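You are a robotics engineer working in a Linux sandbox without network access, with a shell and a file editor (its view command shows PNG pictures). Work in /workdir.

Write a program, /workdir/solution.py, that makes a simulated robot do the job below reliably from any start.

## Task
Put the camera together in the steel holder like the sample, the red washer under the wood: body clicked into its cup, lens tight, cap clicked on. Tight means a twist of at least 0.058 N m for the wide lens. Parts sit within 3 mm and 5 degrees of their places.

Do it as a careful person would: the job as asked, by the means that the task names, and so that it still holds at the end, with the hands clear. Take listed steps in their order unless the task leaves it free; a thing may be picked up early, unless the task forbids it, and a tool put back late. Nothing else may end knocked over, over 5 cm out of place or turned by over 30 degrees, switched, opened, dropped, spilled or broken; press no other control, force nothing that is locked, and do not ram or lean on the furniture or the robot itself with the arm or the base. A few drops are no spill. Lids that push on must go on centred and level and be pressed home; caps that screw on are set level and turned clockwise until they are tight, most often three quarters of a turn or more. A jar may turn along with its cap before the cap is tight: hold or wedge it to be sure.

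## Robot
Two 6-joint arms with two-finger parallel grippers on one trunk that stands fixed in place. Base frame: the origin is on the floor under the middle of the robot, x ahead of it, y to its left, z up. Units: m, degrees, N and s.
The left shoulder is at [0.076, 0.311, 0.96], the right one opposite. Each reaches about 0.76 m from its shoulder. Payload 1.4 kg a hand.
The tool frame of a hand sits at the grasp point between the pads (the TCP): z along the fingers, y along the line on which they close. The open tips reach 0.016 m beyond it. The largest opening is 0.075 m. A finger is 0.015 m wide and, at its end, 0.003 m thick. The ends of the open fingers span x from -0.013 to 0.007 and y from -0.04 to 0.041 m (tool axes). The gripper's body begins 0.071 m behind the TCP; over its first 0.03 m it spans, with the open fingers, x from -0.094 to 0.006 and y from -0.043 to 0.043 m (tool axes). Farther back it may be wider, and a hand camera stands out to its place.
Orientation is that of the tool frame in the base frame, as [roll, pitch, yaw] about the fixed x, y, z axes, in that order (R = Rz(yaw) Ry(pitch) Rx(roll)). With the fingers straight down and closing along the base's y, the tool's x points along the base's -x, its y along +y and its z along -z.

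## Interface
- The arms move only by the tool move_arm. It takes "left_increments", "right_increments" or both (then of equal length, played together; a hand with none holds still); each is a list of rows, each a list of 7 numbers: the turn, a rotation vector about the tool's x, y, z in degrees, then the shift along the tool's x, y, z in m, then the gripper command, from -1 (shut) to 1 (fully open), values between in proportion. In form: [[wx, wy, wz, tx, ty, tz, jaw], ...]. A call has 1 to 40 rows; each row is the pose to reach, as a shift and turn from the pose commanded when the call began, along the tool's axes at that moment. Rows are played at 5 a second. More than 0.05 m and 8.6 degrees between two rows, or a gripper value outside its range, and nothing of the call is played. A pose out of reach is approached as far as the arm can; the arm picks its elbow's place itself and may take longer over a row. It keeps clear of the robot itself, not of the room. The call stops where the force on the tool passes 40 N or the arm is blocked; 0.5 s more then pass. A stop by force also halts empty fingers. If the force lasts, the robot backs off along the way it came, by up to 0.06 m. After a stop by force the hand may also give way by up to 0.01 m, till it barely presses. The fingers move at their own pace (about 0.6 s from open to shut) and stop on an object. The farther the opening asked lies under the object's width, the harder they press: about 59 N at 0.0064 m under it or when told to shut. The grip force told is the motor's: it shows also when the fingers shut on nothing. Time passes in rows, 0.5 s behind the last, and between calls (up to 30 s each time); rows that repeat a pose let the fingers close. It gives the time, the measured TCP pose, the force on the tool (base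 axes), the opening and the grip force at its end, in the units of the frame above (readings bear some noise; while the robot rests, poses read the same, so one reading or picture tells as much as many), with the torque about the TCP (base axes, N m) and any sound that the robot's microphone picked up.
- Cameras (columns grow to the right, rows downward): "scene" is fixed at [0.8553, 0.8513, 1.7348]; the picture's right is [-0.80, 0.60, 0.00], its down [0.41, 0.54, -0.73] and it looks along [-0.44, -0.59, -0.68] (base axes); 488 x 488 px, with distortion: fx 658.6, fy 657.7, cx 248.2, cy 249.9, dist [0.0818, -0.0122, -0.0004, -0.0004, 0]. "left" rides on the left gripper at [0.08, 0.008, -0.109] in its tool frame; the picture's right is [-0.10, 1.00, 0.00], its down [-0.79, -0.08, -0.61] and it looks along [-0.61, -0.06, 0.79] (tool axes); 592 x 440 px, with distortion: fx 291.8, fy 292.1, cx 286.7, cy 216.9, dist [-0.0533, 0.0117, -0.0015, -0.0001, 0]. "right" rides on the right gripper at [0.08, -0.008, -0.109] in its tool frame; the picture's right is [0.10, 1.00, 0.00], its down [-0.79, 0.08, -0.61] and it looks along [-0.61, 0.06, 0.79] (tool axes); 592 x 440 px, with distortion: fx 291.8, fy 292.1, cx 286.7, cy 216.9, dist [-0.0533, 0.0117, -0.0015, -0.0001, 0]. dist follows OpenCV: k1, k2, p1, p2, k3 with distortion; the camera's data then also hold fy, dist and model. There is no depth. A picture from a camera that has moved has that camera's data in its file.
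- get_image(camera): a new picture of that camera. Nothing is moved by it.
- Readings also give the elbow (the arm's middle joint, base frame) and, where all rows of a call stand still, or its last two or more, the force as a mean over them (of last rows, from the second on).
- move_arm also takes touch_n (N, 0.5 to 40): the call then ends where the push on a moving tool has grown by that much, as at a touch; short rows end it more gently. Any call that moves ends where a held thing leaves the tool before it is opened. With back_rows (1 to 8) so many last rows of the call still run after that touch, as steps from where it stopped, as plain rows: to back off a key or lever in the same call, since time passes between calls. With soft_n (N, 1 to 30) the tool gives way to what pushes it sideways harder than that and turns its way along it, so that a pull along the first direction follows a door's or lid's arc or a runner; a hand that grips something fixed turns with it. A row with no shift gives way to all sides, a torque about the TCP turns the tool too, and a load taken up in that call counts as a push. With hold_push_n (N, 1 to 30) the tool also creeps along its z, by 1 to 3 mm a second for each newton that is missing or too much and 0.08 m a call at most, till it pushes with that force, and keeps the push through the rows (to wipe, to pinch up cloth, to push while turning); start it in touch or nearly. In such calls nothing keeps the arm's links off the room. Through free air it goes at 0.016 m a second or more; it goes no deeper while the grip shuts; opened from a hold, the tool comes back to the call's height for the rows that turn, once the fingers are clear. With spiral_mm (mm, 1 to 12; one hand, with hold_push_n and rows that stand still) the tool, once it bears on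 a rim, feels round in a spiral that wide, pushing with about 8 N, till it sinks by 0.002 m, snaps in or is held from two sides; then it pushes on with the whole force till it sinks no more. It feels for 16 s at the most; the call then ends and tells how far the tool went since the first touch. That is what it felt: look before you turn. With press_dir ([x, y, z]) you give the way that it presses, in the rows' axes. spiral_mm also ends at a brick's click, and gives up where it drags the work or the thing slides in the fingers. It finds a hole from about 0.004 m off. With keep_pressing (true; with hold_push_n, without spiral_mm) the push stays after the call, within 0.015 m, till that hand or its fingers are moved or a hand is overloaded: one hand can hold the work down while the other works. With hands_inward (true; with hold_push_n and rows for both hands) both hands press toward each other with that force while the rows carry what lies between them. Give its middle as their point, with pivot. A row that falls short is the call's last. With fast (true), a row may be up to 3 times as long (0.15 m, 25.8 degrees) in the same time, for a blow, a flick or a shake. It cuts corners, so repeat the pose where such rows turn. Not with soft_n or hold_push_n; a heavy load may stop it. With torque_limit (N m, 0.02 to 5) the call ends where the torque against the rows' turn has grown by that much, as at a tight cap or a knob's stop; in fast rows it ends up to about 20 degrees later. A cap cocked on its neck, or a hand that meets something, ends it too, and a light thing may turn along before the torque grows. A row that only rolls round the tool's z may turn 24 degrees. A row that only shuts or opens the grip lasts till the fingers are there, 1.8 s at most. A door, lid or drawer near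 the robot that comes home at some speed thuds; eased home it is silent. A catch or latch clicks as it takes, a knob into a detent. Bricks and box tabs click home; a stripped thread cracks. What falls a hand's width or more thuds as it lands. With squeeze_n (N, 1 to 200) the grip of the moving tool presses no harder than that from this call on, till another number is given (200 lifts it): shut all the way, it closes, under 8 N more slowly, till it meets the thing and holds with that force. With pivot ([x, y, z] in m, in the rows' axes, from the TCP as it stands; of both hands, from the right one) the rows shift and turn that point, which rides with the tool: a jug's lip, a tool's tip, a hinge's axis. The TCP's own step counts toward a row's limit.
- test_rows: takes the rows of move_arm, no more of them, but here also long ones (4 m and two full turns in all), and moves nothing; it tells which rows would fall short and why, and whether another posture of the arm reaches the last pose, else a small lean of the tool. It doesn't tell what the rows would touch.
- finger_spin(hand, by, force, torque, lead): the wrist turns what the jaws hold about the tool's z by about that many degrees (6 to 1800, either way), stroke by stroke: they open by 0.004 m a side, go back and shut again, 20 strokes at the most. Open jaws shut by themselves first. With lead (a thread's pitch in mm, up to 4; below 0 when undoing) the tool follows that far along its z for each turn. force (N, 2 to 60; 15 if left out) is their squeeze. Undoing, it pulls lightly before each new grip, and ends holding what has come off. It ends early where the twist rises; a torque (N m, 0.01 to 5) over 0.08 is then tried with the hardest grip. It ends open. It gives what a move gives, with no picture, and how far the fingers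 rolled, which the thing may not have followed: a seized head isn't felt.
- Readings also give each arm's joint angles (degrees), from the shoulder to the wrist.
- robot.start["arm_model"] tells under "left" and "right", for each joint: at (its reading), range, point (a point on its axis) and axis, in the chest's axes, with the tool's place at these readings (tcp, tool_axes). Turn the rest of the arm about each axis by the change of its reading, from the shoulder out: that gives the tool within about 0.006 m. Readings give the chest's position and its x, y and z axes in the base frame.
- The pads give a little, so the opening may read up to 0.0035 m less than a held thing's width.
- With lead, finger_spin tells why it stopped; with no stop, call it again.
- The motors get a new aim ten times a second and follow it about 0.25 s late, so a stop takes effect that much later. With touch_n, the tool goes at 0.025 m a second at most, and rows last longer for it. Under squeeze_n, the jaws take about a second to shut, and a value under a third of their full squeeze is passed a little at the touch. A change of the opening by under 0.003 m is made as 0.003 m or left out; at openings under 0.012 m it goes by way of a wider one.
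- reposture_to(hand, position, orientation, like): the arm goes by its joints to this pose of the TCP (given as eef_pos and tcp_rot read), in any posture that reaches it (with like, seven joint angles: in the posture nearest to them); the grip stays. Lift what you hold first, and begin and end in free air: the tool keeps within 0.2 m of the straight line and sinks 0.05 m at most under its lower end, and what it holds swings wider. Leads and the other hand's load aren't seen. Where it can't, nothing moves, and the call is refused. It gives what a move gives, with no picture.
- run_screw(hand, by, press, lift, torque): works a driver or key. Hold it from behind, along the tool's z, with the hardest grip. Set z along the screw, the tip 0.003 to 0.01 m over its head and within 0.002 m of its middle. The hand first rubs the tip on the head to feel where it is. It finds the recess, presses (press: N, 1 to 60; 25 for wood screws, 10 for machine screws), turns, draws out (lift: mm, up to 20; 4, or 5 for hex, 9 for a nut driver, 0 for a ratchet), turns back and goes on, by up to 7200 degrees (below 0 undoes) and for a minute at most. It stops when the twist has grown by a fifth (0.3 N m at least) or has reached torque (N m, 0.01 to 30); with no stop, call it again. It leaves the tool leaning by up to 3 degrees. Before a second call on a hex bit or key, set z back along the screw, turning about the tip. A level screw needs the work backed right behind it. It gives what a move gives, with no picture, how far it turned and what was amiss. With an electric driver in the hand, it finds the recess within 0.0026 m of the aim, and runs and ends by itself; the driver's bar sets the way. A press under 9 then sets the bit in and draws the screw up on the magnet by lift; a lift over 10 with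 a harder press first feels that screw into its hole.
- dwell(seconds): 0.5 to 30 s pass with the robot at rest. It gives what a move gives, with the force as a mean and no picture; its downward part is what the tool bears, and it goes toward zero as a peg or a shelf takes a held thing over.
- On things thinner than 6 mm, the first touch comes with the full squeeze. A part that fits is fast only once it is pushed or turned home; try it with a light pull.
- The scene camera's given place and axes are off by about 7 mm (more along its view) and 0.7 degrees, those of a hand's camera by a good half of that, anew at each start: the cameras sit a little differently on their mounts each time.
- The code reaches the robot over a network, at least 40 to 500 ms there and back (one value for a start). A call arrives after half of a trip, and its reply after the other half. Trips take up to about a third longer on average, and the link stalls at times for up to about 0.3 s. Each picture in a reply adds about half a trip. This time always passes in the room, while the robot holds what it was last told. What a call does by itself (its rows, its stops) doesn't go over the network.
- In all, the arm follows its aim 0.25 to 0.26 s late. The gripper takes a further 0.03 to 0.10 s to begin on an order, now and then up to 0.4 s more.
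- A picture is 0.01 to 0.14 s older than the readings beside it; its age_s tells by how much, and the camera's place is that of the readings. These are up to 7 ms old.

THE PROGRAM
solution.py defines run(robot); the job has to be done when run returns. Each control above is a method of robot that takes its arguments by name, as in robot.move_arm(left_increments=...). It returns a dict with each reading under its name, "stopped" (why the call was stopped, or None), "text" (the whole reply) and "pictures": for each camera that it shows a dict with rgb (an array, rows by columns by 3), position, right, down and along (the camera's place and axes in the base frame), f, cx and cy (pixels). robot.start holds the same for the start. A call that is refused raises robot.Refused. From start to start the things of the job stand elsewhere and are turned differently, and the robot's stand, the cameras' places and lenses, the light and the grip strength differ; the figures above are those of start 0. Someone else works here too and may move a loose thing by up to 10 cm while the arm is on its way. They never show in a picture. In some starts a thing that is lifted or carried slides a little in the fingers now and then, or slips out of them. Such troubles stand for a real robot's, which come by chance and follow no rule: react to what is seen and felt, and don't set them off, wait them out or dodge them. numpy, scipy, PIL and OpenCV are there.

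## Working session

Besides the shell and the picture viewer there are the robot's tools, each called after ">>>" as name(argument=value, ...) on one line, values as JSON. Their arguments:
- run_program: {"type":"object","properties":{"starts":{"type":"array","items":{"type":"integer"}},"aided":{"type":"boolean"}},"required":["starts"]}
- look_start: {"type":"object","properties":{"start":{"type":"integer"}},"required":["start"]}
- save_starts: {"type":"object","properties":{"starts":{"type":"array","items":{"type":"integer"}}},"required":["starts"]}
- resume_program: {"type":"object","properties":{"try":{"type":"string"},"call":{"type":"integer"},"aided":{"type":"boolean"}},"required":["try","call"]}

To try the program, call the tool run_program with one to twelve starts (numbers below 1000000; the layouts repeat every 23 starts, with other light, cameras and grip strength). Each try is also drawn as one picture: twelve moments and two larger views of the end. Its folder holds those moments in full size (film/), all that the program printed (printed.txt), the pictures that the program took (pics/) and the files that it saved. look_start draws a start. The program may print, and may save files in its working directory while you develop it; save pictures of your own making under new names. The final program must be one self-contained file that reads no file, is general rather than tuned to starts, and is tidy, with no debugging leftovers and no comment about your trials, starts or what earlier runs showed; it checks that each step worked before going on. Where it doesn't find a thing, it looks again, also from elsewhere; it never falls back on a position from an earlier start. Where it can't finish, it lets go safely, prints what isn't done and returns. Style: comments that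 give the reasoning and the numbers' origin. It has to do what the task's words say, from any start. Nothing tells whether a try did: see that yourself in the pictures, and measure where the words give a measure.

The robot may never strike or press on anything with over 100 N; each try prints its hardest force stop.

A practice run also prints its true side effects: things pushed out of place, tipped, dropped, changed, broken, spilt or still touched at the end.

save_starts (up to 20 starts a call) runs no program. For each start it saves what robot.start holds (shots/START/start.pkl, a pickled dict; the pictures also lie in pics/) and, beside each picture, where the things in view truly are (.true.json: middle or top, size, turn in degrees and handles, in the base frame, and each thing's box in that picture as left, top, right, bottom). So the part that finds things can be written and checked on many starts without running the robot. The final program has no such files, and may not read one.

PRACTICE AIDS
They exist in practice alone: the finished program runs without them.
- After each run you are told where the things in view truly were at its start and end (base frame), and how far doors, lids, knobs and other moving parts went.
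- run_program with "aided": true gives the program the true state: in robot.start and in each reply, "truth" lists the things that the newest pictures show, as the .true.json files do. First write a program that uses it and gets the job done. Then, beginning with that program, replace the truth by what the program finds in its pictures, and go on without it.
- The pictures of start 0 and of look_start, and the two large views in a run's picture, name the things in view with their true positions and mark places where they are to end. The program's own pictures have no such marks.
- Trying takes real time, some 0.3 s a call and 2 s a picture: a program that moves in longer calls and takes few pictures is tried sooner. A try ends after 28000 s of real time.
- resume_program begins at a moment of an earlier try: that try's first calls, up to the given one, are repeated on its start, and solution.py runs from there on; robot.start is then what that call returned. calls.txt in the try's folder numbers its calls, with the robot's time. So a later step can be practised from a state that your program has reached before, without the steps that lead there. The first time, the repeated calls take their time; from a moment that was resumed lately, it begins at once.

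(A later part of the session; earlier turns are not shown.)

>>> run_program(starts=[242,243,245,246,247,248,249,250,251,252,253,267])

```text
start 242: the program ran to its end; ended at 1242 s after 437 calls; force stops 0; side effects: none; picture: runs/067_start242/film.png
truly, at the start (base frame, m): grooved cup middle [0.517, -0.003, 0.776], turned -31.0 degrees; red washer middle [0.49, 0.165, 0.767], turned -90.0 degrees; door piece middle [0.454, -0.219, 0.775], turned 77.0 degrees; brass plate middle [0.585, 0.17, 0.767], turned -90.0 degrees; camera body middle [0.431, -0.048, 0.772], turned 146.0 degrees; wide lens middle [0.422, 0.144, 0.766], turned -111.0 degrees; lens cap middle [0.415, 0.064, 0.762], turned 177.0 degrees; white kit board middle [0.545, -0.04, 0.766], turned -90.0 degrees; camera sample middle [0.593, -0.23, 0.788], turned -90.0 degrees; camera holder middle [0.605, -0.04, 0.795], turned -90.0 degrees
truly, at the end (base frame, m): grooved cup middle [0.605, -0.04, 0.788], turned -23.0 degrees; door piece middle [0.604, -0.04, 0.833], turned -92.0 degrees; brass plate middle [0.605, -0.041, 0.852], turned -26.0 degrees; wide lens middle [0.605, -0.04, 0.862], turned 162.0 degrees; lens cap middle [0.605, -0.041, 0.87], turned 90.0 degrees; camera sample middle [0.593, -0.23, 0.788], turned -90.0 degrees
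truly, parts that move: left mouse button turns from 0 (shut) to 2 (open) degrees: -0 at the start, -0 to -0 on the way, -0 at the end; right mouse button turns from 0 (shut) to 2 (open) degrees: -0 at the start, -0 to -0 on the way, -0 at the end; left arrow key slides from 0 (shut) to 2 (open) mm: -0 at the start, -0 to -0 on the way, -0 at the end; right control key slides from 0 (shut) to 2 (open) mm: -0 at the start, -0 to -0 on the way, -0 at the end; right alt key slides from 0 (shut) to 2 (open) mm: -0 at the start, -0 to -0 on the way, -0 at the end; right arrow key slides from 0 (shut) to 2 (open) mm: -0 at the start, -0 to -0 on the way, -0 at the end; scroll wheel turns from 0 (shut) to 360 (open) degrees: -0 at the start, -0 to -0 on the way, -0 at the end; camera antenna turns from 0 (shut) to 90 (open) degrees: 1.3 at the start, 1.3 to 1.3 on the way, 1.3 at the end
plate: stopped in row 8 (left hand): the held thing left the tool; the commanded pose is now the measured one

start 243: the program ran to its end; ended at 1263 s after 462 calls; force stops 0; side effects: none; picture: runs/067_start243/film.png
truly, at the start (base frame, m): grooved cup middle [0.437, -0.079, 0.776], turned 178.0 degrees; red washer middle [0.39, 0.215, 0.767], turned -90.0 degrees; door piece middle [0.347, -0.164, 0.775], turned 74.0 degrees; brass plate middle [0.485, 0.22, 0.767], turned -90.0 degrees; camera body middle [0.351, 0.031, 0.772], turned 97.0 degrees; wide lens middle [0.485, 0.302, 0.766], turned 81.0 degrees; lens cap middle [0.431, -0.017, 0.764], turned -95.0 degrees; camera sample middle [0.493, -0.18, 0.788], turned -90.0 degrees; white kit board middle [0.445, 0.01, 0.766], turned -90.0 degrees; camera holder middle [0.505, 0.01, 0.795], turned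 -90.0 degrees; left mouse button middle [0.587, 0.419, 0.763], turned to -0.0 degrees (shut 0.0, open 2.0); right mouse button middle [0.607, 0.432, 0.763], turned to -0.0 degrees (shut 0.0, open 2.0); computer mouse middle [0.612, 0.4, 0.762], turned 120.0 degrees; power bank middle [0.671, -0.356, 0.761], turned -20.0 degrees; left alt key middle [0.629, 0.554, 0.759], slid to -0.0 (shut 0.0, open 0.002)
truly, at the end (base frame, m): door piece middle [0.504, 0.011, 0.833], turned 88.0 degrees; brass plate middle [0.505, 0.011, 0.852], turned -18.0 degrees; wide lens middle [0.505, 0.01, 0.862], turned -56.0 degrees; lens cap middle [0.505, 0.01, 0.868], turned 176.0 degrees; camera sample middle [0.493, -0.18, 0.788], turned -90.0 degrees; memory card middle [0.614, -0.561, 0.752], turned -75.0 degrees; parts tray middle [0.615, -0.56, 0.755], turned -90.0 degrees
truly, parts that move: left mouse button turns from 0 (shut) to 2 (open) degrees: -0 at the start, -0 to -0 on the way, -0 at the end; right mouse button turns from 0 (shut) to 2 (open) degrees: -0 at the start, -0 to -0 on the way, -0 at the end; left alt key slides from 0 (shut) to 2 (open) mm: -0 at the start, -0 to -0 on the way, -0 at the end; camera antenna turns from 0 (shut) to 90 (open) degrees: 1.3 at the start, 1.3 to 1.3 on the way, 1.3 at the end; down arrow key slides from 0 (shut) to 2 (open) mm: -0 at the start, -0 to -0 on the way, -0 at the end; left arrow key slides from 0 (shut) to 2 (open) mm: -0 at the start, -0 to -0 on the way, -0 at the end; scroll wheel turns from 0 (shut) to 360 (open) degrees: -0 at the start, -0 to -0 on the way, -0 at the end; focus ring turns from 0 (shut) to 120 (open) degrees: 60 at the start, 60 to 60 on the way, 60 at the end
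wood: stopped in row 10 (left hand): the held thing left the tool; the commanded pose is now the measured one
wood: the wood has slid in the fingers

start 245: the program ran to its end; ended at 1197 s after 412 calls; force stops 0; side effects: none; picture: runs/067_start245/film.png
truly, at the start (base frame, m): grooved cup middle [0.516, 0.183, 0.776], turned 155.0 degrees; red washer middle [0.39, 0.265, 0.767], turned -90.0 degrees; door piece middle [0.338, -0.16, 0.775], turned -133.0 degrees; brass plate middle [0.485, 0.27, 0.767], turned -90.0 degrees; camera body middle [0.444, 0.19, 0.772], turned 178.0 degrees; wide lens middle [0.342, 0.169, 0.766], turned -4.0 degrees; lens cap middle [0.346, 0.016, 0.764], turned -164.0 degrees; camera sample middle [0.493, -0.13, 0.788], turned -90.0 degrees; white kit board middle [0.445, 0.06, 0.766], turned -90.0 degrees; camera holder middle [0.505, 0.06, 0.795], turned -90.0 degrees; left mouse button middle [0.587, 0.469, 0.763], turned to -0.0 degrees (shut 0.0, open 2.0); right mouse button middle [0.607, 0.482, 0.763], turned to -0.0 degrees (shut 0.0, open 2.0); computer mouse middle [0.612, 0.45, 0.762], turned 120.0 degrees
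truly, at the end (base frame, m): door piece middle [0.505, 0.061, 0.833], turned -91.0 degrees; brass plate middle [0.505, 0.06, 0.852], turned -174.0 degrees; wide lens middle [0.505, 0.06, 0.862], turned -143.0 degrees; lens cap middle [0.505, 0.061, 0.87], turned 180.0 degrees; memory card middle [0.614, -0.511, 0.752], turned -75.0 degrees; parts tray middle [0.615, -0.51, 0.755], turned -90.0 degrees; camera sample middle [0.493, -0.13, 0.788], turned -90.0 degrees
truly, parts that move: left mouse button turns from 0 (shut) to 2 (open) degrees: -0 at the start, -0 to -0 on the way, -0 at the end; right mouse button turns from 0 (shut) to 2 (open) degrees: -0 at the start, -0 to -0 on the way, -0 at the end; left arrow key slides from 0 (shut) to 2 (open) mm: -0 at the start, -0 to -0 on the way, -0 at the end; scroll wheel turns from 0 (shut) to 360 (open) degrees: -0 at the start, -0 to -0 on the way, -0 at the end; camera antenna turns from 0 (shut) to 90 (open) degrees: 1.3 at the start, 1.3 to 1.3 on the way, 1.3 at the end; power bank button slides from 0 (shut) to 2 (open) mm: -0 at the start, -0 to -0 on the way, -0 at the end; focus ring turns from 0 (shut) to 120 (open) degrees: 60 at the start, 60 to 60 on the way, 60 at the end; down arrow key slides from 0 (shut) to 2 (open) mm: -0 at the start, -0 to -0 on the way, -0 at the end
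cup: the cup lies otherwise than was thought

start 246: the program ran to its end; ended at 1160 s after 411 calls; force stops 0; side effects: none; picture: runs/067_start246/film.png
truly, at the start (base frame, m): grooved cup middle [0.477, 0.022, 0.776], turned 27.0 degrees; red washer middle [0.44, 0.115, 0.767], turned -90.0 degrees; door piece middle [0.401, -0.284, 0.775], turned 104.0 degrees; brass plate middle [0.535, 0.12, 0.767], turned -90.0 degrees; camera body middle [0.48, -0.065, 0.772], turned -45.0 degrees; wide lens middle [0.4, -0.153, 0.766], turned 37.0 degrees; lens cap middle [0.384, 0.068, 0.764], turned -8.0 degrees; camera sample middle [0.543, -0.28, 0.788], turned -90.0 degrees; white kit board middle [0.495, -0.09, 0.766], turned -90.0 degrees; camera holder middle [0.555, -0.09, 0.795], turned -90.0 degrees; left mouse button middle [0.637, 0.319, 0.763], turned to -0.0 degrees (shut 0.0, open 2.0); left control key middle [0.654, 0.508, 0.759], slid to -0.0 (shut 0.0, open 0.002); right mouse button middle [0.657, 0.332, 0.763], turned to -0.0 degrees (shut 0.0, open 2.0); function key middle [0.662, 0.491, 0.759], slid to -0.0 (shut 0.0, open 0.002)
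truly, at the end (base frame, m): grooved cup middle [0.555, -0.09, 0.788], turned 7.0 degrees; door piece middle [0.555, -0.09, 0.833], turned -92.0 degrees; brass plate middle [0.555, -0.09, 0.852], turned -86.0 degrees; wide lens middle [0.555, -0.09, 0.862], turned 51.0 degrees; lens cap middle [0.555, -0.09, 0.87], turned -54.0 degrees; camera sample middle [0.543, -0.28, 0.788], turned -90.0 degrees
truly, parts that move: left mouse button turns from 0 (shut) to 2 (open) degrees: -0 at the start, -0 to -0 on the way, -0 at the end; left control key slides from 0 (shut) to 2 (open) mm: -0 at the start, -0 to -0 on the way, -0 at the end; right mouse button turns from 0 (shut) to 2 (open) degrees: -0 at the start, -0 to -0 on the way, -0 at the end; function key slides from 0 (shut) to 2 (open) mm: -0 at the start, -0 to -0 on the way, -0 at the end; down arrow key slides from 0 (shut) to 2 (open) mm: -0 at the start, -0 to -0 on the way, -0 at the end; right control key slides from 0 (shut) to 2 (open) mm: -0 at the start, -0 to -0 on the way, -0 at the end; left arrow key slides from 0 (shut) to 2 (open) mm: -0 at the start, -0 to -0 on the way, -0 at the end; scroll wheel turns from 0 (shut) to 360 (open) degrees: -0 at the start, -0 to -0 on the way, -0 at the end
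lens: the lens has slid in the fingers

start 247: the program ran to its end; ended at 1158 s after 403 calls; force stops 0; side effects: none; picture: runs/067_start247/film.png
truly, at the start (base frame, m): grooved cup middle [0.324, 0.025, 0.776], turned -19.0 degrees; red washer middle [0.39, 0.265, 0.767], turned -90.0 degrees; door piece middle [0.383, -0.09, 0.775], turned -90.0 degrees; brass plate middle [0.485, 0.27, 0.767], turned -90.0 degrees; camera body middle [0.397, 0.368, 0.769], turned -136.0 degrees; wide lens middle [0.414, 0.133, 0.766], turned -80.0 degrees; lens cap middle [0.433, 0.19, 0.764], turned 84.0 degrees; white kit board middle [0.445, 0.06, 0.766], turned -90.0 degrees; camera sample middle [0.493, -0.13, 0.788], turned -90.0 degrees; camera holder middle [0.505, 0.06, 0.795], turned -90.0 degrees; left mouse button middle [0.587, 0.469, 0.763], turned to -0.0 degrees (shut 0.0, open 2.0); computer mouse middle [0.612, 0.45, 0.762], turned 120.0 degrees; right mouse button middle [0.607, 0.482, 0.763], turned to -0.0 degrees (shut 0.0, open 2.0)
truly, at the end (base frame, m): door piece middle [0.505, 0.061, 0.833], turned -91.0 degrees; brass plate middle [0.505, 0.061, 0.852], turned 170.0 degrees; wide lens middle [0.505, 0.061, 0.862], turned -6.0 degrees; lens cap middle [0.505, 0.061, 0.869], turned 91.0 degrees; memory card middle [0.614, -0.511, 0.752], turned -75.0 degrees; parts tray middle [0.615, -0.51, 0.755], turned -90.0 degrees; camera sample middle [0.493, -0.13, 0.788], turned -90.0 degrees
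truly, parts that move: left mouse button turns from 0 (shut) to 2 (open) degrees: -0 at the start, -0 to -0 on the way, -0 at the end; right mouse button turns from 0 (shut) to 2 (open) degrees: -0 at the start, -0 to -0 on the way, -0 at the end; camera antenna turns from 0 (shut) to 90 (open) degrees: 1.3 at the start, 1.3 to 1.3 on the way, 1.3 at the end; scroll wheel turns from 0 (shut) to 360 (open) degrees: -0 at the start, -0 to -0 on the way, -0 at the end; power bank button slides from 0 (shut) to 2 (open) mm: -0 at the start, -0 to -0 on the way, -0 at the end; focus ring turns from 0 (shut) to 120 (open) degrees: 60 at the start, 60 to 60 on the way, 60 at the end; space key slides from 0 (shut) to 2 (open) mm: -0 at the start, -0 to -0 on the way, -0 at the end; right arrow key slides from 0 (shut) to 2 (open) mm: -0 at the start, -0 to -0 on the way, -0 at the end

start 248: the program ran to its end; ended at 1402 s after 460 calls; force stops 0; side effects: none; picture: runs/067_start248/film.png
truly, at the start (base frame, m): grooved cup middle [0.383, -0.019, 0.776], turned 91.0 degrees; red washer middle [0.44, 0.215, 0.767], turned -90.0 degrees; door piece middle [0.433, -0.14, 0.775], turned -90.0 degrees; brass plate middle [0.535, 0.22, 0.767], turned -90.0 degrees; camera body middle [0.53, 0.153, 0.772], turned 98.0 degrees; wide lens middle [0.467, 0.034, 0.766], turned -7.0 degrees; lens cap middle [0.516, 0.302, 0.764], turned 158.0 degrees; white kit board middle [0.495, 0.01, 0.766], turned -90.0 degrees; camera sample middle [0.543, -0.18, 0.788], turned -90.0 degrees; camera holder middle [0.555, 0.01, 0.795], turned -90.0 degrees; left mouse button middle [0.637, 0.419, 0.763], turned to -0.0 degrees (shut 0.0, open 2.0); computer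 mouse middle [0.662, 0.4, 0.762], turned 120.0 degrees; right mouse button middle [0.657, 0.432, 0.763], turned to -0.0 degrees (shut 0.0, open 2.0)
truly, at the end (base frame, m): grooved cup middle [0.555, 0.01, 0.788], turned -170.0 degrees; door piece middle [0.555, 0.01, 0.833], turned -92.0 degrees; brass plate middle [0.555, 0.01, 0.852], turned -40.0 degrees; wide lens middle [0.555, 0.01, 0.862], turned -1.0 degrees; lens cap middle [0.555, 0.01, 0.87], turned -163.0 degrees; camera sample middle [0.543, -0.18, 0.788], turned -90.0 degrees
truly, parts that move: left mouse button turns from 0 (shut) to 2 (open) degrees: -0 at the start, -0 to -0 on the way, -0 at the end; right mouse button turns from 0 (shut) to 2 (open) degrees: -0 at the start, -0 to -0 on the way, -0 at the end; camera antenna turns from 0 (shut) to 90 (open) degrees: 1.3 at the start, 1.3 to 1.3 on the way, 1.3 at the end; down arrow key slides from 0 (shut) to 2 (open) mm: -0 at the start, -0 to -0 on the way, -0 at the end; left arrow key slides from 0 (shut) to 2 (open) mm: -0 at the start, -0 to -0 on the way, -0 at the end; scroll wheel turns from 0 (shut) to 360 (open) degrees: -0 at the start, -0 to -0 on the way, -0 at the end; focus ring turns from 0 (shut) to 120 (open) degrees: 60 at the start, 60 to 60 on the way, 60 at the end; power bank button slides from 0 (shut) to 2 (open) mm: -0 at the start, -0 to -0 on the way, -0 at the end
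plate: stopped in row 15 (left hand): the held thing left the tool; the commanded pose is now the measured one

start 249: the program ran to its end; ended at 1435 s after 477 calls; force stops 0; side effects: none; picture: runs/067_start249/film.png
truly, at the start (base frame, m): grooved cup middle [0.447, 0.148, 0.776], turned -70.0 degrees; red washer middle [0.49, 0.265, 0.767], turned -90.0 degrees; door piece middle [0.483, -0.09, 0.775], turned -90.0 degrees; brass plate middle [0.585, 0.27, 0.767], turned -90.0 degrees; camera body middle [0.494, -0.004, 0.772], turned -85.0 degrees; wide lens middle [0.409, 0.246, 0.763], turned 55.0 degrees; lens cap middle [0.465, -0.187, 0.764], turned -124.0 degrees; camera sample middle [0.593, -0.13, 0.788], turned -90.0 degrees; white kit board middle [0.545, 0.06, 0.766], turned -90.0 degrees; camera holder middle [0.605, 0.06, 0.795], turned -90.0 degrees
truly, at the end (base frame, m): door piece middle [0.605, 0.06, 0.833], turned 88.0 degrees; brass plate middle [0.606, 0.06, 0.852], turned -103.0 degrees; wide lens middle [0.605, 0.06, 0.862], turned -96.0 degrees; lens cap middle [0.605, 0.06, 0.87], turned -116.0 degrees
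truly, parts that move: left mouse button turns from 0 (shut) to 2 (open) degrees: -0 at the start, -0 to -0 on the way, -0 at the end; right mouse button turns from 0 (shut) to 2 (open) degrees: -0 at the start, -0 to -0 on the way, -0 at the end; left arrow key slides from 0 (shut) to 2 (open) mm: -0 at the start, -0 to -0 on the way, -0 at the end; right control key slides from 0 (shut) to 2 (open) mm: -0 at the start, -0 to -0 on the way, -0 at the end; right alt key slides from 0 (shut) to 2 (open) mm: -0 at the start, -0 to -0 on the way, -0 at the end; right arrow key slides from 0 (shut) to 2 (open) mm: -0 at the start, -0 to -0 on the way, -0 at the end; camera antenna turns from 0 (shut) to 90 (open) degrees: 1.3 at the start, 1.3 to 1.3 on the way, 1.3 at the end; power bank button slides from 0 (shut) to 2 (open) mm: -0 at the start, -0 to -0 on the way, -0 at the end
cap: the cap has slid in the fingers

start 250: the program ran to its end; ended at 1339 s after 471 calls; force stops 0; side effects: none; picture: runs/067_start250/film.png
truly, at the start (base frame, m): grooved cup middle [0.563, 0.332, 0.776], turned -100.0 degrees; red washer middle [0.49, 0.265, 0.767], turned -90.0 degrees; door piece middle [0.437, -0.068, 0.775], turned -135.0 degrees; brass plate middle [0.585, 0.27, 0.767], turned -90.0 degrees; camera body middle [0.434, 0.236, 0.772], turned 38.0 degrees; wide lens middle [0.62, 0.353, 0.766], turned 26.0 degrees; lens cap middle [0.437, 0.152, 0.764], turned -113.0 degrees; white kit board middle [0.545, 0.06, 0.766], turned -90.0 degrees; camera sample middle [0.593, -0.13, 0.788], turned -90.0 degrees; camera holder middle [0.605, 0.06, 0.795], turned -90.0 degrees
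truly, at the end (base frame, m): door piece middle [0.605, 0.06, 0.833], turned 89.0 degrees; brass plate middle [0.605, 0.059, 0.852], turned -65.0 degrees; wide lens middle [0.605, 0.059, 0.862], turned -17.0 degrees; lens cap middle [0.605, 0.059, 0.868], turned -114.0 degrees
truly, parts that move: left mouse button turns from 0 (shut) to 2 (open) degrees: -0 at the start, -0 to -0 on the way, -0 at the end; right mouse button turns from 0 (shut) to 2 (open) degrees: -0 at the start, -0 to -0 on the way, -0 at the end; camera antenna turns from 0 (shut) to 90 (open) degrees: 1.3 at the start, 1.3 to 1.3 on the way, 1.3 at the end; left arrow key slides from 0 (shut) to 2 (open) mm: -0 at the start, -0 to -0 on the way, -0 at the end; right control key slides from 0 (shut) to 2 (open) mm: -0 at the start, -0 to -0 on the way, -0 at the end; right alt key slides from 0 (shut) to 2 (open) mm: -0 at the start, -0 to -0 on the way, -0 at the end; down arrow key slides from 0 (shut) to 2 (open) mm: -0 at the start, -0 to -0 on the way, -0 at the end; focus ring turns from 0 (shut) to 120 (open) degrees: 60 at the start, 60 to 60 on the way, 60 at the end

start 251: the program ran to its end; ended at 1437 s after 490 calls; force stops 0; side effects: none; picture: runs/067_start251/film.png
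truly, at the start (base frame, m): grooved cup middle [0.435, 0.032, 0.776], turned 174.0 degrees; red washer middle [0.49, 0.165, 0.767], turned -90.0 degrees; door piece middle [0.503, 0.041, 0.775], turned -75.0 degrees; brass plate middle [0.585, 0.17, 0.767], turned -90.0 degrees; camera body middle [0.618, 0.071, 0.772], turned 179.0 degrees; wide lens middle [0.446, -0.063, 0.766], turned 127.0 degrees; lens cap middle [0.413, 0.129, 0.762], turned -10.0 degrees; white kit board middle [0.545, -0.04, 0.766], turned -90.0 degrees; camera holder middle [0.605, -0.04, 0.795], turned -90.0 degrees; camera sample middle [0.593, -0.23, 0.788], turned -90.0 degrees
truly, at the end (base frame, m): grooved cup middle [0.605, -0.04, 0.788], turned 180.0 degrees; door piece middle [0.604, -0.04, 0.833], turned 88.0 degrees; brass plate middle [0.605, -0.041, 0.852], turned -78.0 degrees; wide lens middle [0.605, -0.04, 0.862], turned 135.0 degrees; lens cap middle [0.606, -0.04, 0.87], turned -78.0 degrees; camera sample middle [0.593, -0.23, 0.788], turned -90.0 degrees
truly, parts that move: space key slides from 0 (shut) to 2 (open) mm: -0 at the start, -0 to -0 on the way, -0 at the end; left mouse button turns from 0 (shut) to 2 (open) degrees: -0 at the start, -0 to -0 on the way, -0 at the end; scroll wheel turns from 0 (shut) to 360 (open) degrees: -0 at the start, -0 to -0 on the way, -0 at the end; right mouse button turns from 0 (shut) to 2 (open) degrees: -0 at the start, -0 to -0 on the way, -0 at the end; camera antenna turns from 0 (shut) to 90 (open) degrees: 1.3 at the start, 1.3 to 1.3 on the way, 1.3 at the end; left arrow key slides from 0 (shut) to 2 (open) mm: -0 at the start, -0 to -0 on the way, -0 at the end; right control key slides from 0 (shut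) to 2 (open) mm: -0 at the start, -0 to -0 on the way, -0 at the end; focus ring turns from 0 (shut) to 120 (open) degrees: 60 at the start, 60 to 60 on the way, 60 at the end

start 252: the program ran to its end; ended at 1249 s after 446 calls; force stops 0; side effects: none; picture: runs/067_start252/film.png
truly, at the start (base frame, m): grooved cup middle [0.491, 0.387, 0.765], turned -174.0 degrees; red washer middle [0.49, 0.265, 0.767], turned -90.0 degrees; door piece middle [0.436, -0.163, 0.775], turned 112.0 degrees; brass plate middle [0.585, 0.27, 0.767], turned -90.0 degrees; camera body middle [0.63, 0.183, 0.772], turned 152.0 degrees; wide lens middle [0.446, 0.148, 0.766], turned -140.0 degrees; lens cap middle [0.444, -0.018, 0.764], turned 123.0 degrees; white kit board middle [0.545, 0.06, 0.766], turned -90.0 degrees; camera sample middle [0.593, -0.13, 0.788], turned -90.0 degrees; camera holder middle [0.605, 0.06, 0.795], turned -90.0 degrees
truly, at the end (base frame, m): door piece middle [0.604, 0.059, 0.833], turned -91.0 degrees; brass plate middle [0.605, 0.059, 0.852], turned -57.0 degrees; wide lens middle [0.605, 0.059, 0.862], turned 119.0 degrees; lens cap middle [0.605, 0.059, 0.868], turned 56.0 degrees
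truly, parts that move: left mouse button turns from 0 (shut) to 2 (open) degrees: -0 at the start, -0 to -0 on the way, -0 at the end; camera antenna turns from 0 (shut) to 90 (open) degrees: 1.3 at the start, 1.3 to 1.3 on the way, 1.3 at the end; right mouse button turns from 0 (shut) to 2 (open) degrees: -0 at the start, -0 to -0 on the way, -0 at the end; power bank button slides from 0 (shut) to 2 (open) mm: -0 at the start, -0 to -0 on the way, -0 at the end; function key slides from 0 (shut) to 2 (open) mm: -0 at the start, -0 to -0 on the way, -0 at the end; left control key slides from 0 (shut) to 2 (open) mm: -0 at the start, -0 to -0 on the way, -0 at the end; left shift key slides from 0 (shut) to 2 (open) mm: -0 at the start, -0 to -0 on the way, -0 at the end; down arrow key slides from 0 (shut) to 2 (open) mm: -0 at the start, -0 to -0 on the way, -0 at the end
body: the body has slid in the fingers

start 253: the program ran to its end; ended at 1376 s after 456 calls; force stops 0; side effects: none; picture: runs/067_start253/film.png
truly, at the start (base frame, m): grooved cup middle [0.42, 0.341, 0.766], turned -3.0 degrees; red washer middle [0.44, 0.215, 0.767], turned -90.0 degrees; door piece middle [0.41, -0.232, 0.775], turned -95.0 degrees; brass plate middle [0.535, 0.22, 0.767], turned -90.0 degrees; camera body middle [0.395, 0.112, 0.772], turned -109.0 degrees; wide lens middle [0.481, 0.032, 0.766], turned -109.0 degrees; lens cap middle [0.364, -0.115, 0.762], turned 76.0 degrees; camera sample middle [0.543, -0.18, 0.788], turned -90.0 degrees; white kit board middle [0.495, 0.01, 0.766], turned -90.0 degrees; camera holder middle [0.555, 0.01, 0.795], turned -90.0 degrees
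truly, at the end (base frame, m): door piece middle [0.555, 0.009, 0.833], turned -89.0 degrees; brass plate middle [0.555, 0.009, 0.852], turned -59.0 degrees; wide lens middle [0.555, 0.009, 0.862], turned 167.0 degrees; lens cap middle [0.555, 0.009, 0.868], turned -126.0 degrees; left mouse button middle [0.637, 0.419, 0.763], turned to -0.0 degrees (shut 0.0, open 2.0); scroll wheel middle [0.644, 0.431, 0.764], turned to -0.0 degrees (shut 0.0, open 360.0); camera sample middle [0.543, -0.18, 0.788], turned -90.0 degrees
truly, parts that move: left mouse button turns from 0 (shut) to 2 (open) degrees: -0 at the start, -0 to -0 on the way, -0 at the end; scroll wheel turns from 0 (shut) to 360 (open) degrees: -0 at the start, -0 to -0 on the way, -0 at the end; right mouse button turns from 0 (shut) to 2 (open) degrees: -0 at the start, -0 to -0 on the way, -0 at the end; left arrow key slides from 0 (shut) to 2 (open) mm: -0 at the start, -0 to -0 on the way, -0 at the end; right control key slides from 0 (shut) to 2 (open) mm: -0 at the start, -0 to -0 on the way, -0 at the end; camera antenna turns from 0 (shut) to 90 (open) degrees: 1.3 at the start, 1.3 to 1.3 on the way, 1.3 at the end; focus ring turns from 0 (shut) to 120 (open) degrees: 60 at the start, 60 to 60 on the way, 60 at the end; power bank button slides from 0 (shut) to 2 (open) mm: -0 at the start, -0 to -0 on the way, -0 at the end
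plate: the plate has slid in the fingers
plate: the plate has slid in the fingers

start 267: the program ran to its end; ended at 490 s after 201 calls; force stops 0; side effects: none; picture: runs/067_start267/film.png
truly, at the start (base frame, m): grooved cup middle [0.421, 0.101, 0.776], turned 9.0 degrees; red washer middle [0.49, 0.265, 0.767], turned -90.0 degrees; door piece middle [0.447, -0.165, 0.775], turned -138.0 degrees; brass plate middle [0.585, 0.27, 0.767], turned -90.0 degrees; camera body middle [0.589, 0.348, 0.772], turned 155.0 degrees; wide lens middle [0.527, 0.179, 0.766], turned 150.0 degrees; lens cap middle [0.412, 0.199, 0.761], turned -69.0 degrees; white kit board middle [0.545, 0.06, 0.766], turned -90.0 degrees; camera sample middle [0.593, -0.13, 0.788], turned -90.0 degrees; camera holder middle [0.605, 0.06, 0.795], turned -90.0 degrees
truly, at the end (base frame, m): grooved cup middle [0.605, 0.06, 0.788], turned -32.0 degrees; red washer middle [0.49, 0.265, 0.767], turned -90.0 degrees; door piece middle [0.447, -0.165, 0.775], turned -138.0 degrees; brass plate middle [0.585, 0.27, 0.767], turned -90.0 degrees; camera body middle [0.708, 0.091, 0.764], turned 177.0 degrees; wide lens middle [0.527, 0.179, 0.766], turned 150.0 degrees; lens cap middle [0.411, 0.199, 0.761], turned -70.0 degrees
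truly, parts that move: left mouse button turns from 0 (shut) to 2 (open) degrees: -0 at the start, -0 to -0 on the way, -0 at the end; right mouse button turns from 0 (shut) to 2 (open) degrees: -0 at the start, -0 to -0 on the way, -0 at the end; left arrow key slides from 0 (shut) to 2 (open) mm: -0 at the start, -0 to -0 on the way, -0 at the end; right control key slides from 0 (shut) to 2 (open) mm: -0 at the start, -0 to -0 on the way, -0 at the end; right arrow key slides from 0 (shut) to 2 (open) mm: -0 at the start, -0 to -0 on the way, -0 at the end; right alt key slides from 0 (shut) to 2 (open) mm: -0 at the start, -0 to -0 on the way, -0 at the end; camera antenna turns from 0 (shut) to 90 (open) degrees: 1.3 at the start, 1.3 to 1.3 on the way, 1.3 at the end; focus ring turns from 0 (shut) to 120 (open) degrees: 60 at the start, 60 to 60 on the way, 60 at the end
body: the body has slid in the fingers
body: stopped in row 7 (left hand): the held thing left the tool; the commanded pose is now the measured one
Giving up: there is no way to take the body from where it lies. Not done: body, washer, wood, plate, lens, cap
```

```bash
cd /workdir; cmp solution.py keep/sol_066.py && echo same; wc -l solution.py src/*.py; ls runs 2>/dev/null | tail -5; ls | head -50
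```

```text
same
  2234 solution.py
   399 src/a_geom.py
    74 src/b_kit.py
   225 src/c_arm.py
   233 src/d_world.py
   295 src/e_find.py
   297 src/f_plan.py
   149 src/g_hand.py
   565 src/h_job.py
    11 src/z_main.py
  4482 total
067_start250
067_start251
067_start252
067_start253
067_start267
__pycache__
keep
pics
runs
shots
solution.py
src
start0
tools
view
```

```bash
cd /workdir; cat src/f_plan.py
```

```text
# ---------------------------------------------------------------- where the hand can be

def hand_balls():
    """The hand as balls in tool axes (mm): x, y, z, radius, and the share of the opening by which y grows."""
    balls = []
    for z, thickness, far in [(15.3, 3, -4.5), (10, 3.3, -10), (2.5, 5, -16.5), (-8, 7, -25), (-19, 10, -35),
                              (-30, 14.5, -45), (-42, 19.5, -59), (-53, 26, -78), (-61, 26, -95)]:
        for x in np.linspace(5.8, far, int((6 - far) / 14) + 2):
            balls += [(x, side * y, z, 0, side / 2) for side in (-1, 1) for y in (0, thickness)]
    fingers = len(balls)
    # The gripper's body with its corners, its motor, the wrist, and the camera on its stalk.
    balls += [(x, y, -86, 16, 0) for x in (-79, -56, -33, -10) for y in (-30, -10, 10, 30)]
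    balls += [(x, y, -71, 0, 0) for x in (-94, 6) for y in (-45, -15, 15, 45)]
    balls += [(-44, 0, -125, 32, 0), (-44, 0, -166, 42, 0), (20, 0, -127, 12, 0), (50, 0, -118, 12, 0)]
    balls += [(80, y, -109, 20.5, 0) for y in (-8, 8)]
    balls = np.array(balls, float)
    return balls[:, :3] * MM, balls[:, 3] * MM, balls[:, 4], fingers


HAND_POINTS, HAND_RADII, HAND_SPREAD, FINGER_BALLS = hand_balls()
# Desk things that aren't modelled stand beyond the board's far edge and ends: the hand keeps 45 mm over the table there.
BEYOND_BOARD = [Solid("table", -8, 37, hx=150, hy=600, at=(290, 0)), Solid("table", -8, 80, hx=100, hy=600, at=(350, 0)),
                Solid("table", -8, 37, hx=300, hy=100, at=(150, 490)), Solid("table", -8, 37, hx=300, hy=100, at=(150, -490))]


def hand_points(tools, openings):
    local = HAND_POINTS + np.multiply.outer(np.broadcast_to(openings, len(tools)), np.outer(HAND_SPREAD, [0, 1, 0]))
    return local @ tools[:, :3, :3].transpose(0, 2, 1) + tools[:, None, :3, 3]


def gaps(scene, points, radii, most=20 * MM):
    """Gap from each ball (points[pose, ball]) to the nearest solid, up to most."""
    flat, radii = points.reshape(-1, 3), np.broadcast_to(radii, points.shape[:2]).ravel()
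    out = np.full(len(flat), most)
    for _, solid, frame in scene:
        corners = carry(frame, solid.corners)
        near = np.flatnonzero(flat[:, 2] - radii < corners[:, 2].max() + most)
        reach = (radii[near] + most)[:, None]
        near = near[((flat[near] > corners.min(0) - reach) & (flat[near] < corners.max(0) + reach)).all(1)]
        out[near] = np.minimum(out[near], solid.distance(carry(inverse(frame), flat[near])) - radii[near])
    return out.reshape(points.shape[:2])


def obstacles(world, without=()):
    board = world.pose("board")
    table = Solid("table", -50, -8, hx=900, hy=900)
    return world.scene(without) + [("table", solid, board @ solid.frame) for solid in BEYOND_BOARD + [table]]


def arm_boxes(world, side):
    """Rough boxes round a hand with its wrist, its camera and its forearm, for the other hand to keep clear of."""
    boxes = [Solid("dark", -230, 16, hx=52, hy=60, at=(-44, 0)), Solid("dark", -135, -85, hx=50, hy=28, at=(50, 0))]
    arm = world.arms[side]
    forearm = pose(chain(arm.base, arm.joints)[1][2], about_z(arm.joints[0]) @ about_y(arm.joints[1:3].sum()))
    return ([(side, solid, world.pose(side) @ solid.frame) for solid in boxes]
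            + [(side, Solid("dark", -40, 285, hx=65, hy=40), forearm @ pose([-FOREARM[2] / 2, 0, 0]))])


def arm_gaps(world, side, postures):
    """The least gap between an arm in some postures and the other arm. The robot itself keeps them apart as if
    there were balls of about these radii round the elbow, the wrist's two joints and the TCP. Each time that it
    has had to step in all the same, they are taken for 5 mm larger."""
    def middles(base, joints):
        tool, points, _ = chain(base, joints)
        return np.concatenate([points[..., 2:5, :], tool[..., None, :3, 3]], -2)

    arm, radii = world.arms[side], (np.array([115, 80, 80, 50]) + 5 * world.told("meet the other arm")) * MM
    apart = middles(arm.base, postures)[:, :, None] - middles(arm.other.base, arm.other.joints)
    return (np.linalg.norm(apart, axis=-1) - radii[:, None] - radii).min((1, 2))


def hand_gaps(scene, tools, openings, most=20 * MM):
    """The least gap round the hand at each pose. Fingertips may come close to what a part lies on."""
    points = hand_points(tools, openings)
    floor = [entry for entry in scene if entry[1].paint in ("white", "table")]
    bonus = np.where(np.arange(len(HAND_RADII)) < FINGER_BALLS, 5 * MM, 0)
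    return np.minimum(gaps([entry for entry in scene if entry[1].paint not in ("white", "table")], points, HAND_RADII, most),
                      gaps(floor, points, HAND_RADII - bonus, most)).min(1)


def way_back(tools):
    """The direction in which open fingers leave a part: up and a little back, within the pads' planes."""
    closing = tools[..., :3, 1]
    return unit(UP - closing * closing[..., 2:] - 0.4 * tools[..., :3, 2])


# ---------------------------------------------------------------- grips
# The middle of the pad's end (tool axes). Whatever the lean, the finger's lowest corner is about 7 mm under it.
PAD_END = np.array([0.5, 0, 10]) * MM
PAD_MIDDLE = np.array([-2, 0, 7]) * MM
ROUND = pose(np.zeros(3), spins(2, np.arange(0, 360, 7.5)))
HALF_TURN = pose(np.zeros(3), spins(2, [0, 180]))
SYMMETRY = {name: HALF_TURN if name in ("body", "wood") else ROUND for name in SEATS}


def list_grips(name):
    """The ways to hold a part: the tool's pose on it, the width between the pads and a cost for a poorer hold."""
    grips = []

    def add(point, axes, width, cost, pad=PAD_END):
        grips.append((pose(np.array(point) * MM - axes @ pad, axes), width * MM, cost))

    if name == "body":
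        # Round the barrel, or round the plug to get it away from a neighbour; the thread is too thin to hold it by.
        # Either way the pads keep 2.5 mm from the flange.
        pad = np.array([(x, 0, z) for z in range(-14, 17, 2) for x in np.linspace(7, z * 0.85 - 18.5, 16)]) * MM
        for height, width, cost in [(46, 22, 0), (54, 22, 0.1), (12, 19.8, 1), (8, 19.8, 1.3)]:
            for towards, lean in itertools.product(range(-180, 0, 10), [*range(55, 145, 5), *range(-140, -50, 10)]):
                points = (pad - PAD_MIDDLE + [0, width / 2 * MM, 0]) @ leaning(towards, lean).T + height * MM * UP
                if SHAPES[name][1].distance(points).min() > 2.5 * MM:
                    add((0, 0, height), leaning(towards, lean), width, cost, PAD_MIDDLE)
    elif name == "wood":
        # Across its width anywhere along it, or across its thickness well beside the hole.
        for angle in range(0, 360, 10):
            for along in (-40, -20, 0, 20, 40):
                add((0, along, 20), leaning(-90, angle), 50, (along / 50) ** 2, PAD_MIDDLE)
            for along, flip in itertools.product((-38, 38), (-90, 90)):
                add((0, along, 17.5), spins(2, angle) @ spins(0, flip), 35, 0.5, PAD_MIDDLE)
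    else:
        # Rings are best taken with the fingertips 3 mm past them, which a ring lying flat doesn't allow.
        heights = {"cup": [(27, 0), (32, 0.3), (12, 1.5)], "washer": [(4, 0), (7.3, 1)], "plate": [(4.5, 0), (7.3, 1)],
                   "lens": [(9, 0)], "cap": [(9, 0)]}[name]
        for (height, cost), lean in itertools.product(heights, range(-180, 180, 5) if name == "cup" else range(-30, 65, 5)):
            add((0, 0, height), leaning(0, lean), 2 * SHAPES[name][0].r / MM, cost)
    tools, widths, costs = map(np.array, zip(*grips))
    own = [(name, solid, solid.frame) for solid in SHAPES[name]]
    free = gaps(own, hand_points(tools, widths)[:, FINGER_BALLS:], HAND_RADII[FINGER_BALLS:]).min(1) > 12 * MM
    return SimpleNamespace(tools=tools[free], widths=widths[free], costs=costs[free])


GRIPS = {name: list_grips(name) for name in SEATS}
# How much wider than the part the fingers stand when they come and when they leave.
COMING, LEAVING = 14 * MM, 7 * MM
# The narrow places on a part's way down, as the height of its origin and the play it has there (mm): the uprights'
# tops, the pocket's rim, the cup's mouth, the thread's end, the barrel's shoulder, the pins' tips, the lens's top.
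GATES = {"cup": [(53, 0.85), (24.3, 0.6)], "body": [(53, 6), (47.5, 1), (29.7, 0.85)], "washer": [(104, 3.5), (87.5, 0.7)],
         "wood": [(104, 4), (87.5, 1.2), (74, 1.4)], "plate": [(104, 0.8)], "lens": [(104, 0.7)], "cap": [(113, 0.8)]}
TOPS = {name: gates[0][0] for name, gates in GATES.items()}
# How far above its seat a part is let go (mm). Fingers can't follow the plate down to the wood.
RELEASES = {"cup": 5, "body": 0, "washer": 9, "wood": 1, "plate": 6, "lens": 3, "cap": 4}


def some(grips, chosen):
    return SimpleNamespace(tools=grips.tools[chosen], widths=grips.widths[chosen], costs=grips.costs[chosen])


def grip_costs(world, side, name, where, grips, rise, spare, scene=None):
    """For some grips, the cost of having the hand on a part that lies at where, with the tool's pose for each.
    The arm must also reach the pose raised by rise and the pose drawn back. Without a scene only reach counts."""
    tools = where @ SYMMETRY[name][:, None] @ grips.tools
    widths = np.broadcast_to(grips.widths, tools.shape[:2])
    # The fingers point no higher than level, the hand is over the table top, and the camera is ahead of
    # the robot's own bench, which ends at x = 0.17.
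    lowest = (tools[..., 2, :3] @ HAND_POINTS[FINGER_BALLS:].T - HAND_RADII[FINGER_BALLS:]).min(-1) + tools[..., 2, 3]
    fine = (tools[..., 2, 2] < 0.15) & (lowest > TABLE_HEIGHT) & (tools[..., 0, :3] @ HAND_POINTS[-1] + tools[..., 0, 3] > 0.22)
    back = way_back(tools)
    room = leeway(world.postures(side, np.stack([shifted(tools[fine], by) for by in (0, 0.04 * back[fine], rise * UP)]))).min(0)
    cost = np.full(fine.shape, np.inf)
    cost[fine] = np.where(room > 2, (8 / np.maximum(room, 2)) ** 2, np.inf)
    fine = np.isfinite(cost)
    if scene is not None and fine.any():
        tried = [(tools[fine], widths[fine])] + [(shifted(tools[fine], far * back[fine]), widths[fine] + spare)
                                                 for far in (0, 0.012, 0.025, 0.04)]
        gap = np.min([hand_gaps(scene, *each) for each in tried], 0)
        cost[fine] += np.where(gap > 1 * MM, (4 * MM / np.maximum(gap, 1 * MM)) ** 2, np.inf)
        # The camera should have the part in view as the hand comes in.
        eyes = (tools[fine] @ world.state[side + " camera"])[:, :3, 3] + 0.015 * back[fine]
        cost[fine] += 3 * (gaps(scene, np.linspace(eyes, tools[fine][:, :3, 3], 11, axis=1)[:, 1:8], 0).min(1) < 0)
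    # What has gone wrong from one direction is tried from another, at least 20 degrees away.
    cost += 2 * np.any([(np.linalg.norm(tools[..., :3, 3] - mishap[:3, 3], axis=-1) < 0.07)
                        & ((tools[..., :3, :3] * mishap[:3, :3]).sum((-1, -2)) > 1 + 2 * np.cos(20 * DEG))
                        for mishap in world.mishaps], axis=0)
    best, columns = cost.argmin(0), np.arange(len(grips.widths))
    return cost[best, columns], tools[best, columns]


def free_places(world, name, scene):
    """Poses on the board where a part could be put down, at least 15 mm from all else and 10 mm from the board's edge.
    The table ends just before the board, so places near that edge cost more: what falls there may go on to the floor."""
    board, hull = world.pose("board"), HULLS[name]
    rests = resting_poses(name)
    spots = [(x, y, 0) for x in np.arange(-0.09, 0.1, 0.03) for y in np.arange(-0.26, 0.27, 0.04)]
    places = np.array([shifted(where, spot) for where, _ in rests for spot in spots])
    costs = np.repeat([cost for _, cost in rests], len(spots))
    points = hull @ places[:, :3, :3].transpose(0, 2, 1) + places[:, None, :3, 3]
    others = [entry for entry in scene if entry[1].paint not in ("white", "table")]
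    gap = gaps(others, carry(board, points), 0, 40 * MM).min(1)
    free = (np.abs(points[..., :2]) < [0.115, 0.29]).all((1, 2)) & (gap > 15 * MM)
    inward = points[free, :, 0].mean(1) - SHAPES["board"][0].low[0]
    return board @ places[free], costs[free] + (15 * MM / gap[free]) ** 2 + (50 * MM / inward) ** 2


def plan_move(world, name, held_by=None, width=0, reluctance=0):
    """How to take a part, unless a hand holds it already, and where to bring it: into the holder if one grip
    serves at both ends, else to a place on the board from where a second grip, of either hand, does.
    reluctance is added to the cost of going straight to the holder. None if there is no way."""
    scene, here = obstacles(world, [name]), world.pose(name)
    goal = shifted(world.pose("holder") @ seat(name), RELEASES[name] * MM * UP)
    rise = (TOPS[name] + 8 - SEATS[name] - RELEASES[name]) * MM
    if held_by:
        grips = SimpleNamespace(tools=inverse(world.state[name])[None], widths=np.array([width]), costs=np.zeros(1))
        takes = {held_by: (np.zeros(1), world.pose(held_by)[None])}
    else:
        grips = GRIPS[name]
        takes = {side: grip_costs(world, side, name, here, grips, 0.025, COMING, scene) for side in SIDES}

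    def move(side, chosen, costs, tools, final):
        costs = costs + takes[side][0][chosen] + grips.costs[chosen]
        k = chosen[costs.argmin()]
        return SimpleNamespace(cost=costs.min(), side=side, grip=grips.tools[k], width=grips.widths[k], final=final,
                               take=takes[side][1][k], put=tools[costs.argmin()])

    def fitting(side, among):
        # Reach and room count double in the holder, where the fine work is done. The straighter the elbow,
        # the more the hand's height scatters: by 1 mm at 60 degrees of bend, by 2 to 3 mm at 35.
        costs, tools = grip_costs(world, side, name, goal, among, rise, LEAVING, scene)
        return 2 * costs + (35 / (world.postures(side, tools)[:, 2] - STRAIGHT_ELBOW + 3)) ** 2, tools

    def cheapest(costs):
        return np.argsort(costs)[:min(40, np.isfinite(costs).sum())]

    best = min((move(side, np.arange(len(grips.costs)), *fitting(side, grips), True) for side in takes), key=lambda m: m.cost)
    best.cost += reluctance
    # Putting down and taking up again is a risk of its own.
    detour = 15 if held_by else 6
    if best.cost < detour + 2.5:
        return best
    first, second = {side: cheapest(takes[side][0] + grips.costs) for side in takes}, {}
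    for side in SIDES:
        costs = fitting(side, GRIPS[name])[0] + GRIPS[name].costs
        second[side] = some(GRIPS[name], cheapest(costs)), costs[cheapest(costs)]

    def by_way_of(place, cost, among):
        onward = [(grip_costs(world, side, name, place, later, 0.025, COMING, among)[0] + costs).min()
                  for side, (later, costs) in second.items() if len(costs)]
        # A part in the hand has to be put down somewhere, even if no way on is known from there.
        cost += detour + min(onward + [100 if held_by else np.inf]) + 3 * np.linalg.norm(place[:2, 3] - here[:2, 3])
        moves = []
        for side, chosen in first.items():
            if len(chosen) and np.isfinite(cost):
                costs, tools = grip_costs(world, side, name, place, some(grips, chosen), 0.025, LEAVING, among)
                moves.append(move(side, chosen, cost + costs, tools, False))
        return min(moves, key=lambda m: m.cost, default=SimpleNamespace(cost=np.inf))

    places, costs = free_places(world, name, scene)
    bounds = np.array([by_way_of(place, cost, None).cost for place, cost in zip(places, costs)])
    for tried, i in enumerate(np.argsort(bounds)[:300]):
        if bounds[i] >= best.cost or (tried > 40 and not best.final):
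            break
        best = min(best, by_way_of(places[i], costs[i], scene), key=lambda m: m.cost)
    return best if np.isfinite(best.cost) else None


def view_pose(world, side, target, distance, slope, aside=0, crowded=False):
    """A reachable, free pose from which the camera sees target beside the fingers, about slope degrees from
    straight above and aside degrees round from the arm's own direction. With crowded, the other arm stays
    where it is meanwhile. None if there is no such pose."""
    mount = world.state[side + " camera"]
    ray = mount[:3, :3] @ unit([0, -0.33, 1])
    towards, lean, stretch = (a.ravel() for a in np.meshgrid(np.arange(-70, 71, 10), np.arange(-10, 61, 5), [1, 1.15, 1.3, 1.5]))
    axes = leaning(heading(target - world.arms[side].base) + towards, lean)
    tools = pose(target - axes @ mount[:3, 3] - (axes @ ray) * (stretch * distance)[:, None], axes)
    postures = world.postures(side, tools)
    room, gap = leeway(postures), hand_gaps(obstacles(world), tools, OPEN, 30 * MM)
    if crowded:
        gap = np.min([gap, hand_gaps(arm_boxes(world, world.arms[side].other.side), tools, OPEN, 50 * MM) - 20 * MM,
                      arm_gaps(world, side, postures) + 12 * MM], 0)
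    cost = (((lean + 19 - slope) / 15) ** 2 + ((towards - aside) / 25) ** 2 + 6 * (stretch - 1)
            + (8 / np.maximum(room, 1)) ** 2 + (15 * MM / np.maximum(gap, 1 * MM)) ** 2)
    cost[(room < 3) | (gap < 12 * MM) | ((tools @ mount)[:, 0, 3] < 0.2)] = np.inf
    return tools[cost.argmin()] if np.isfinite(cost.min()) else None


def plan_strokes(world, name):
    """The holder is too far away for a hand to point straight down on it, so a part is turned by swinging the
    leaning hand round it. Gives the side and the tool's poses in the holder for the widest clockwise swing."""
    # Where the pads' ends are (mm): on the body's barrel, or on the lens.
    height = 82 if name == "body" else SEATS["lens"] + 9
    holder, scene = world.pose("holder"), obstacles(world, [name, "lens", "plate"])
    best = SimpleNamespace(worth=-np.inf)
    for side, lean in itertools.product(SIDES, range(20, 75, 5)):
        axes = leaning(np.arange(120, -121, -5), lean)
        tools = pose(height * MM * UP - axes @ PAD_END, axes)
        fine = leeway(world.postures(side, holder @ tools)) > 5
        if fine.any():
            fine[fine] = hand_gaps(scene, holder @ tools[fine], 0.04) > 4 * MM
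            run = max(np.split(np.arange(len(fine)), np.flatnonzero(~fine)), key=len)[1:]
            # Beyond 90 degrees a wider swing only brings the wrist nearer to its limits.
            run = run[max(len(run) - 19, 0) // 2:][:19]
            worth = len(run) - 0.1 * lean
            if len(run) > 3 and worth > best.worth:
                best = SimpleNamespace(worth=worth, side=side, tools=tools[run])
    if np.isinf(best.worth):
        raise Stuck(f"neither hand can work on the {name} where the holder stands")
    return best
```

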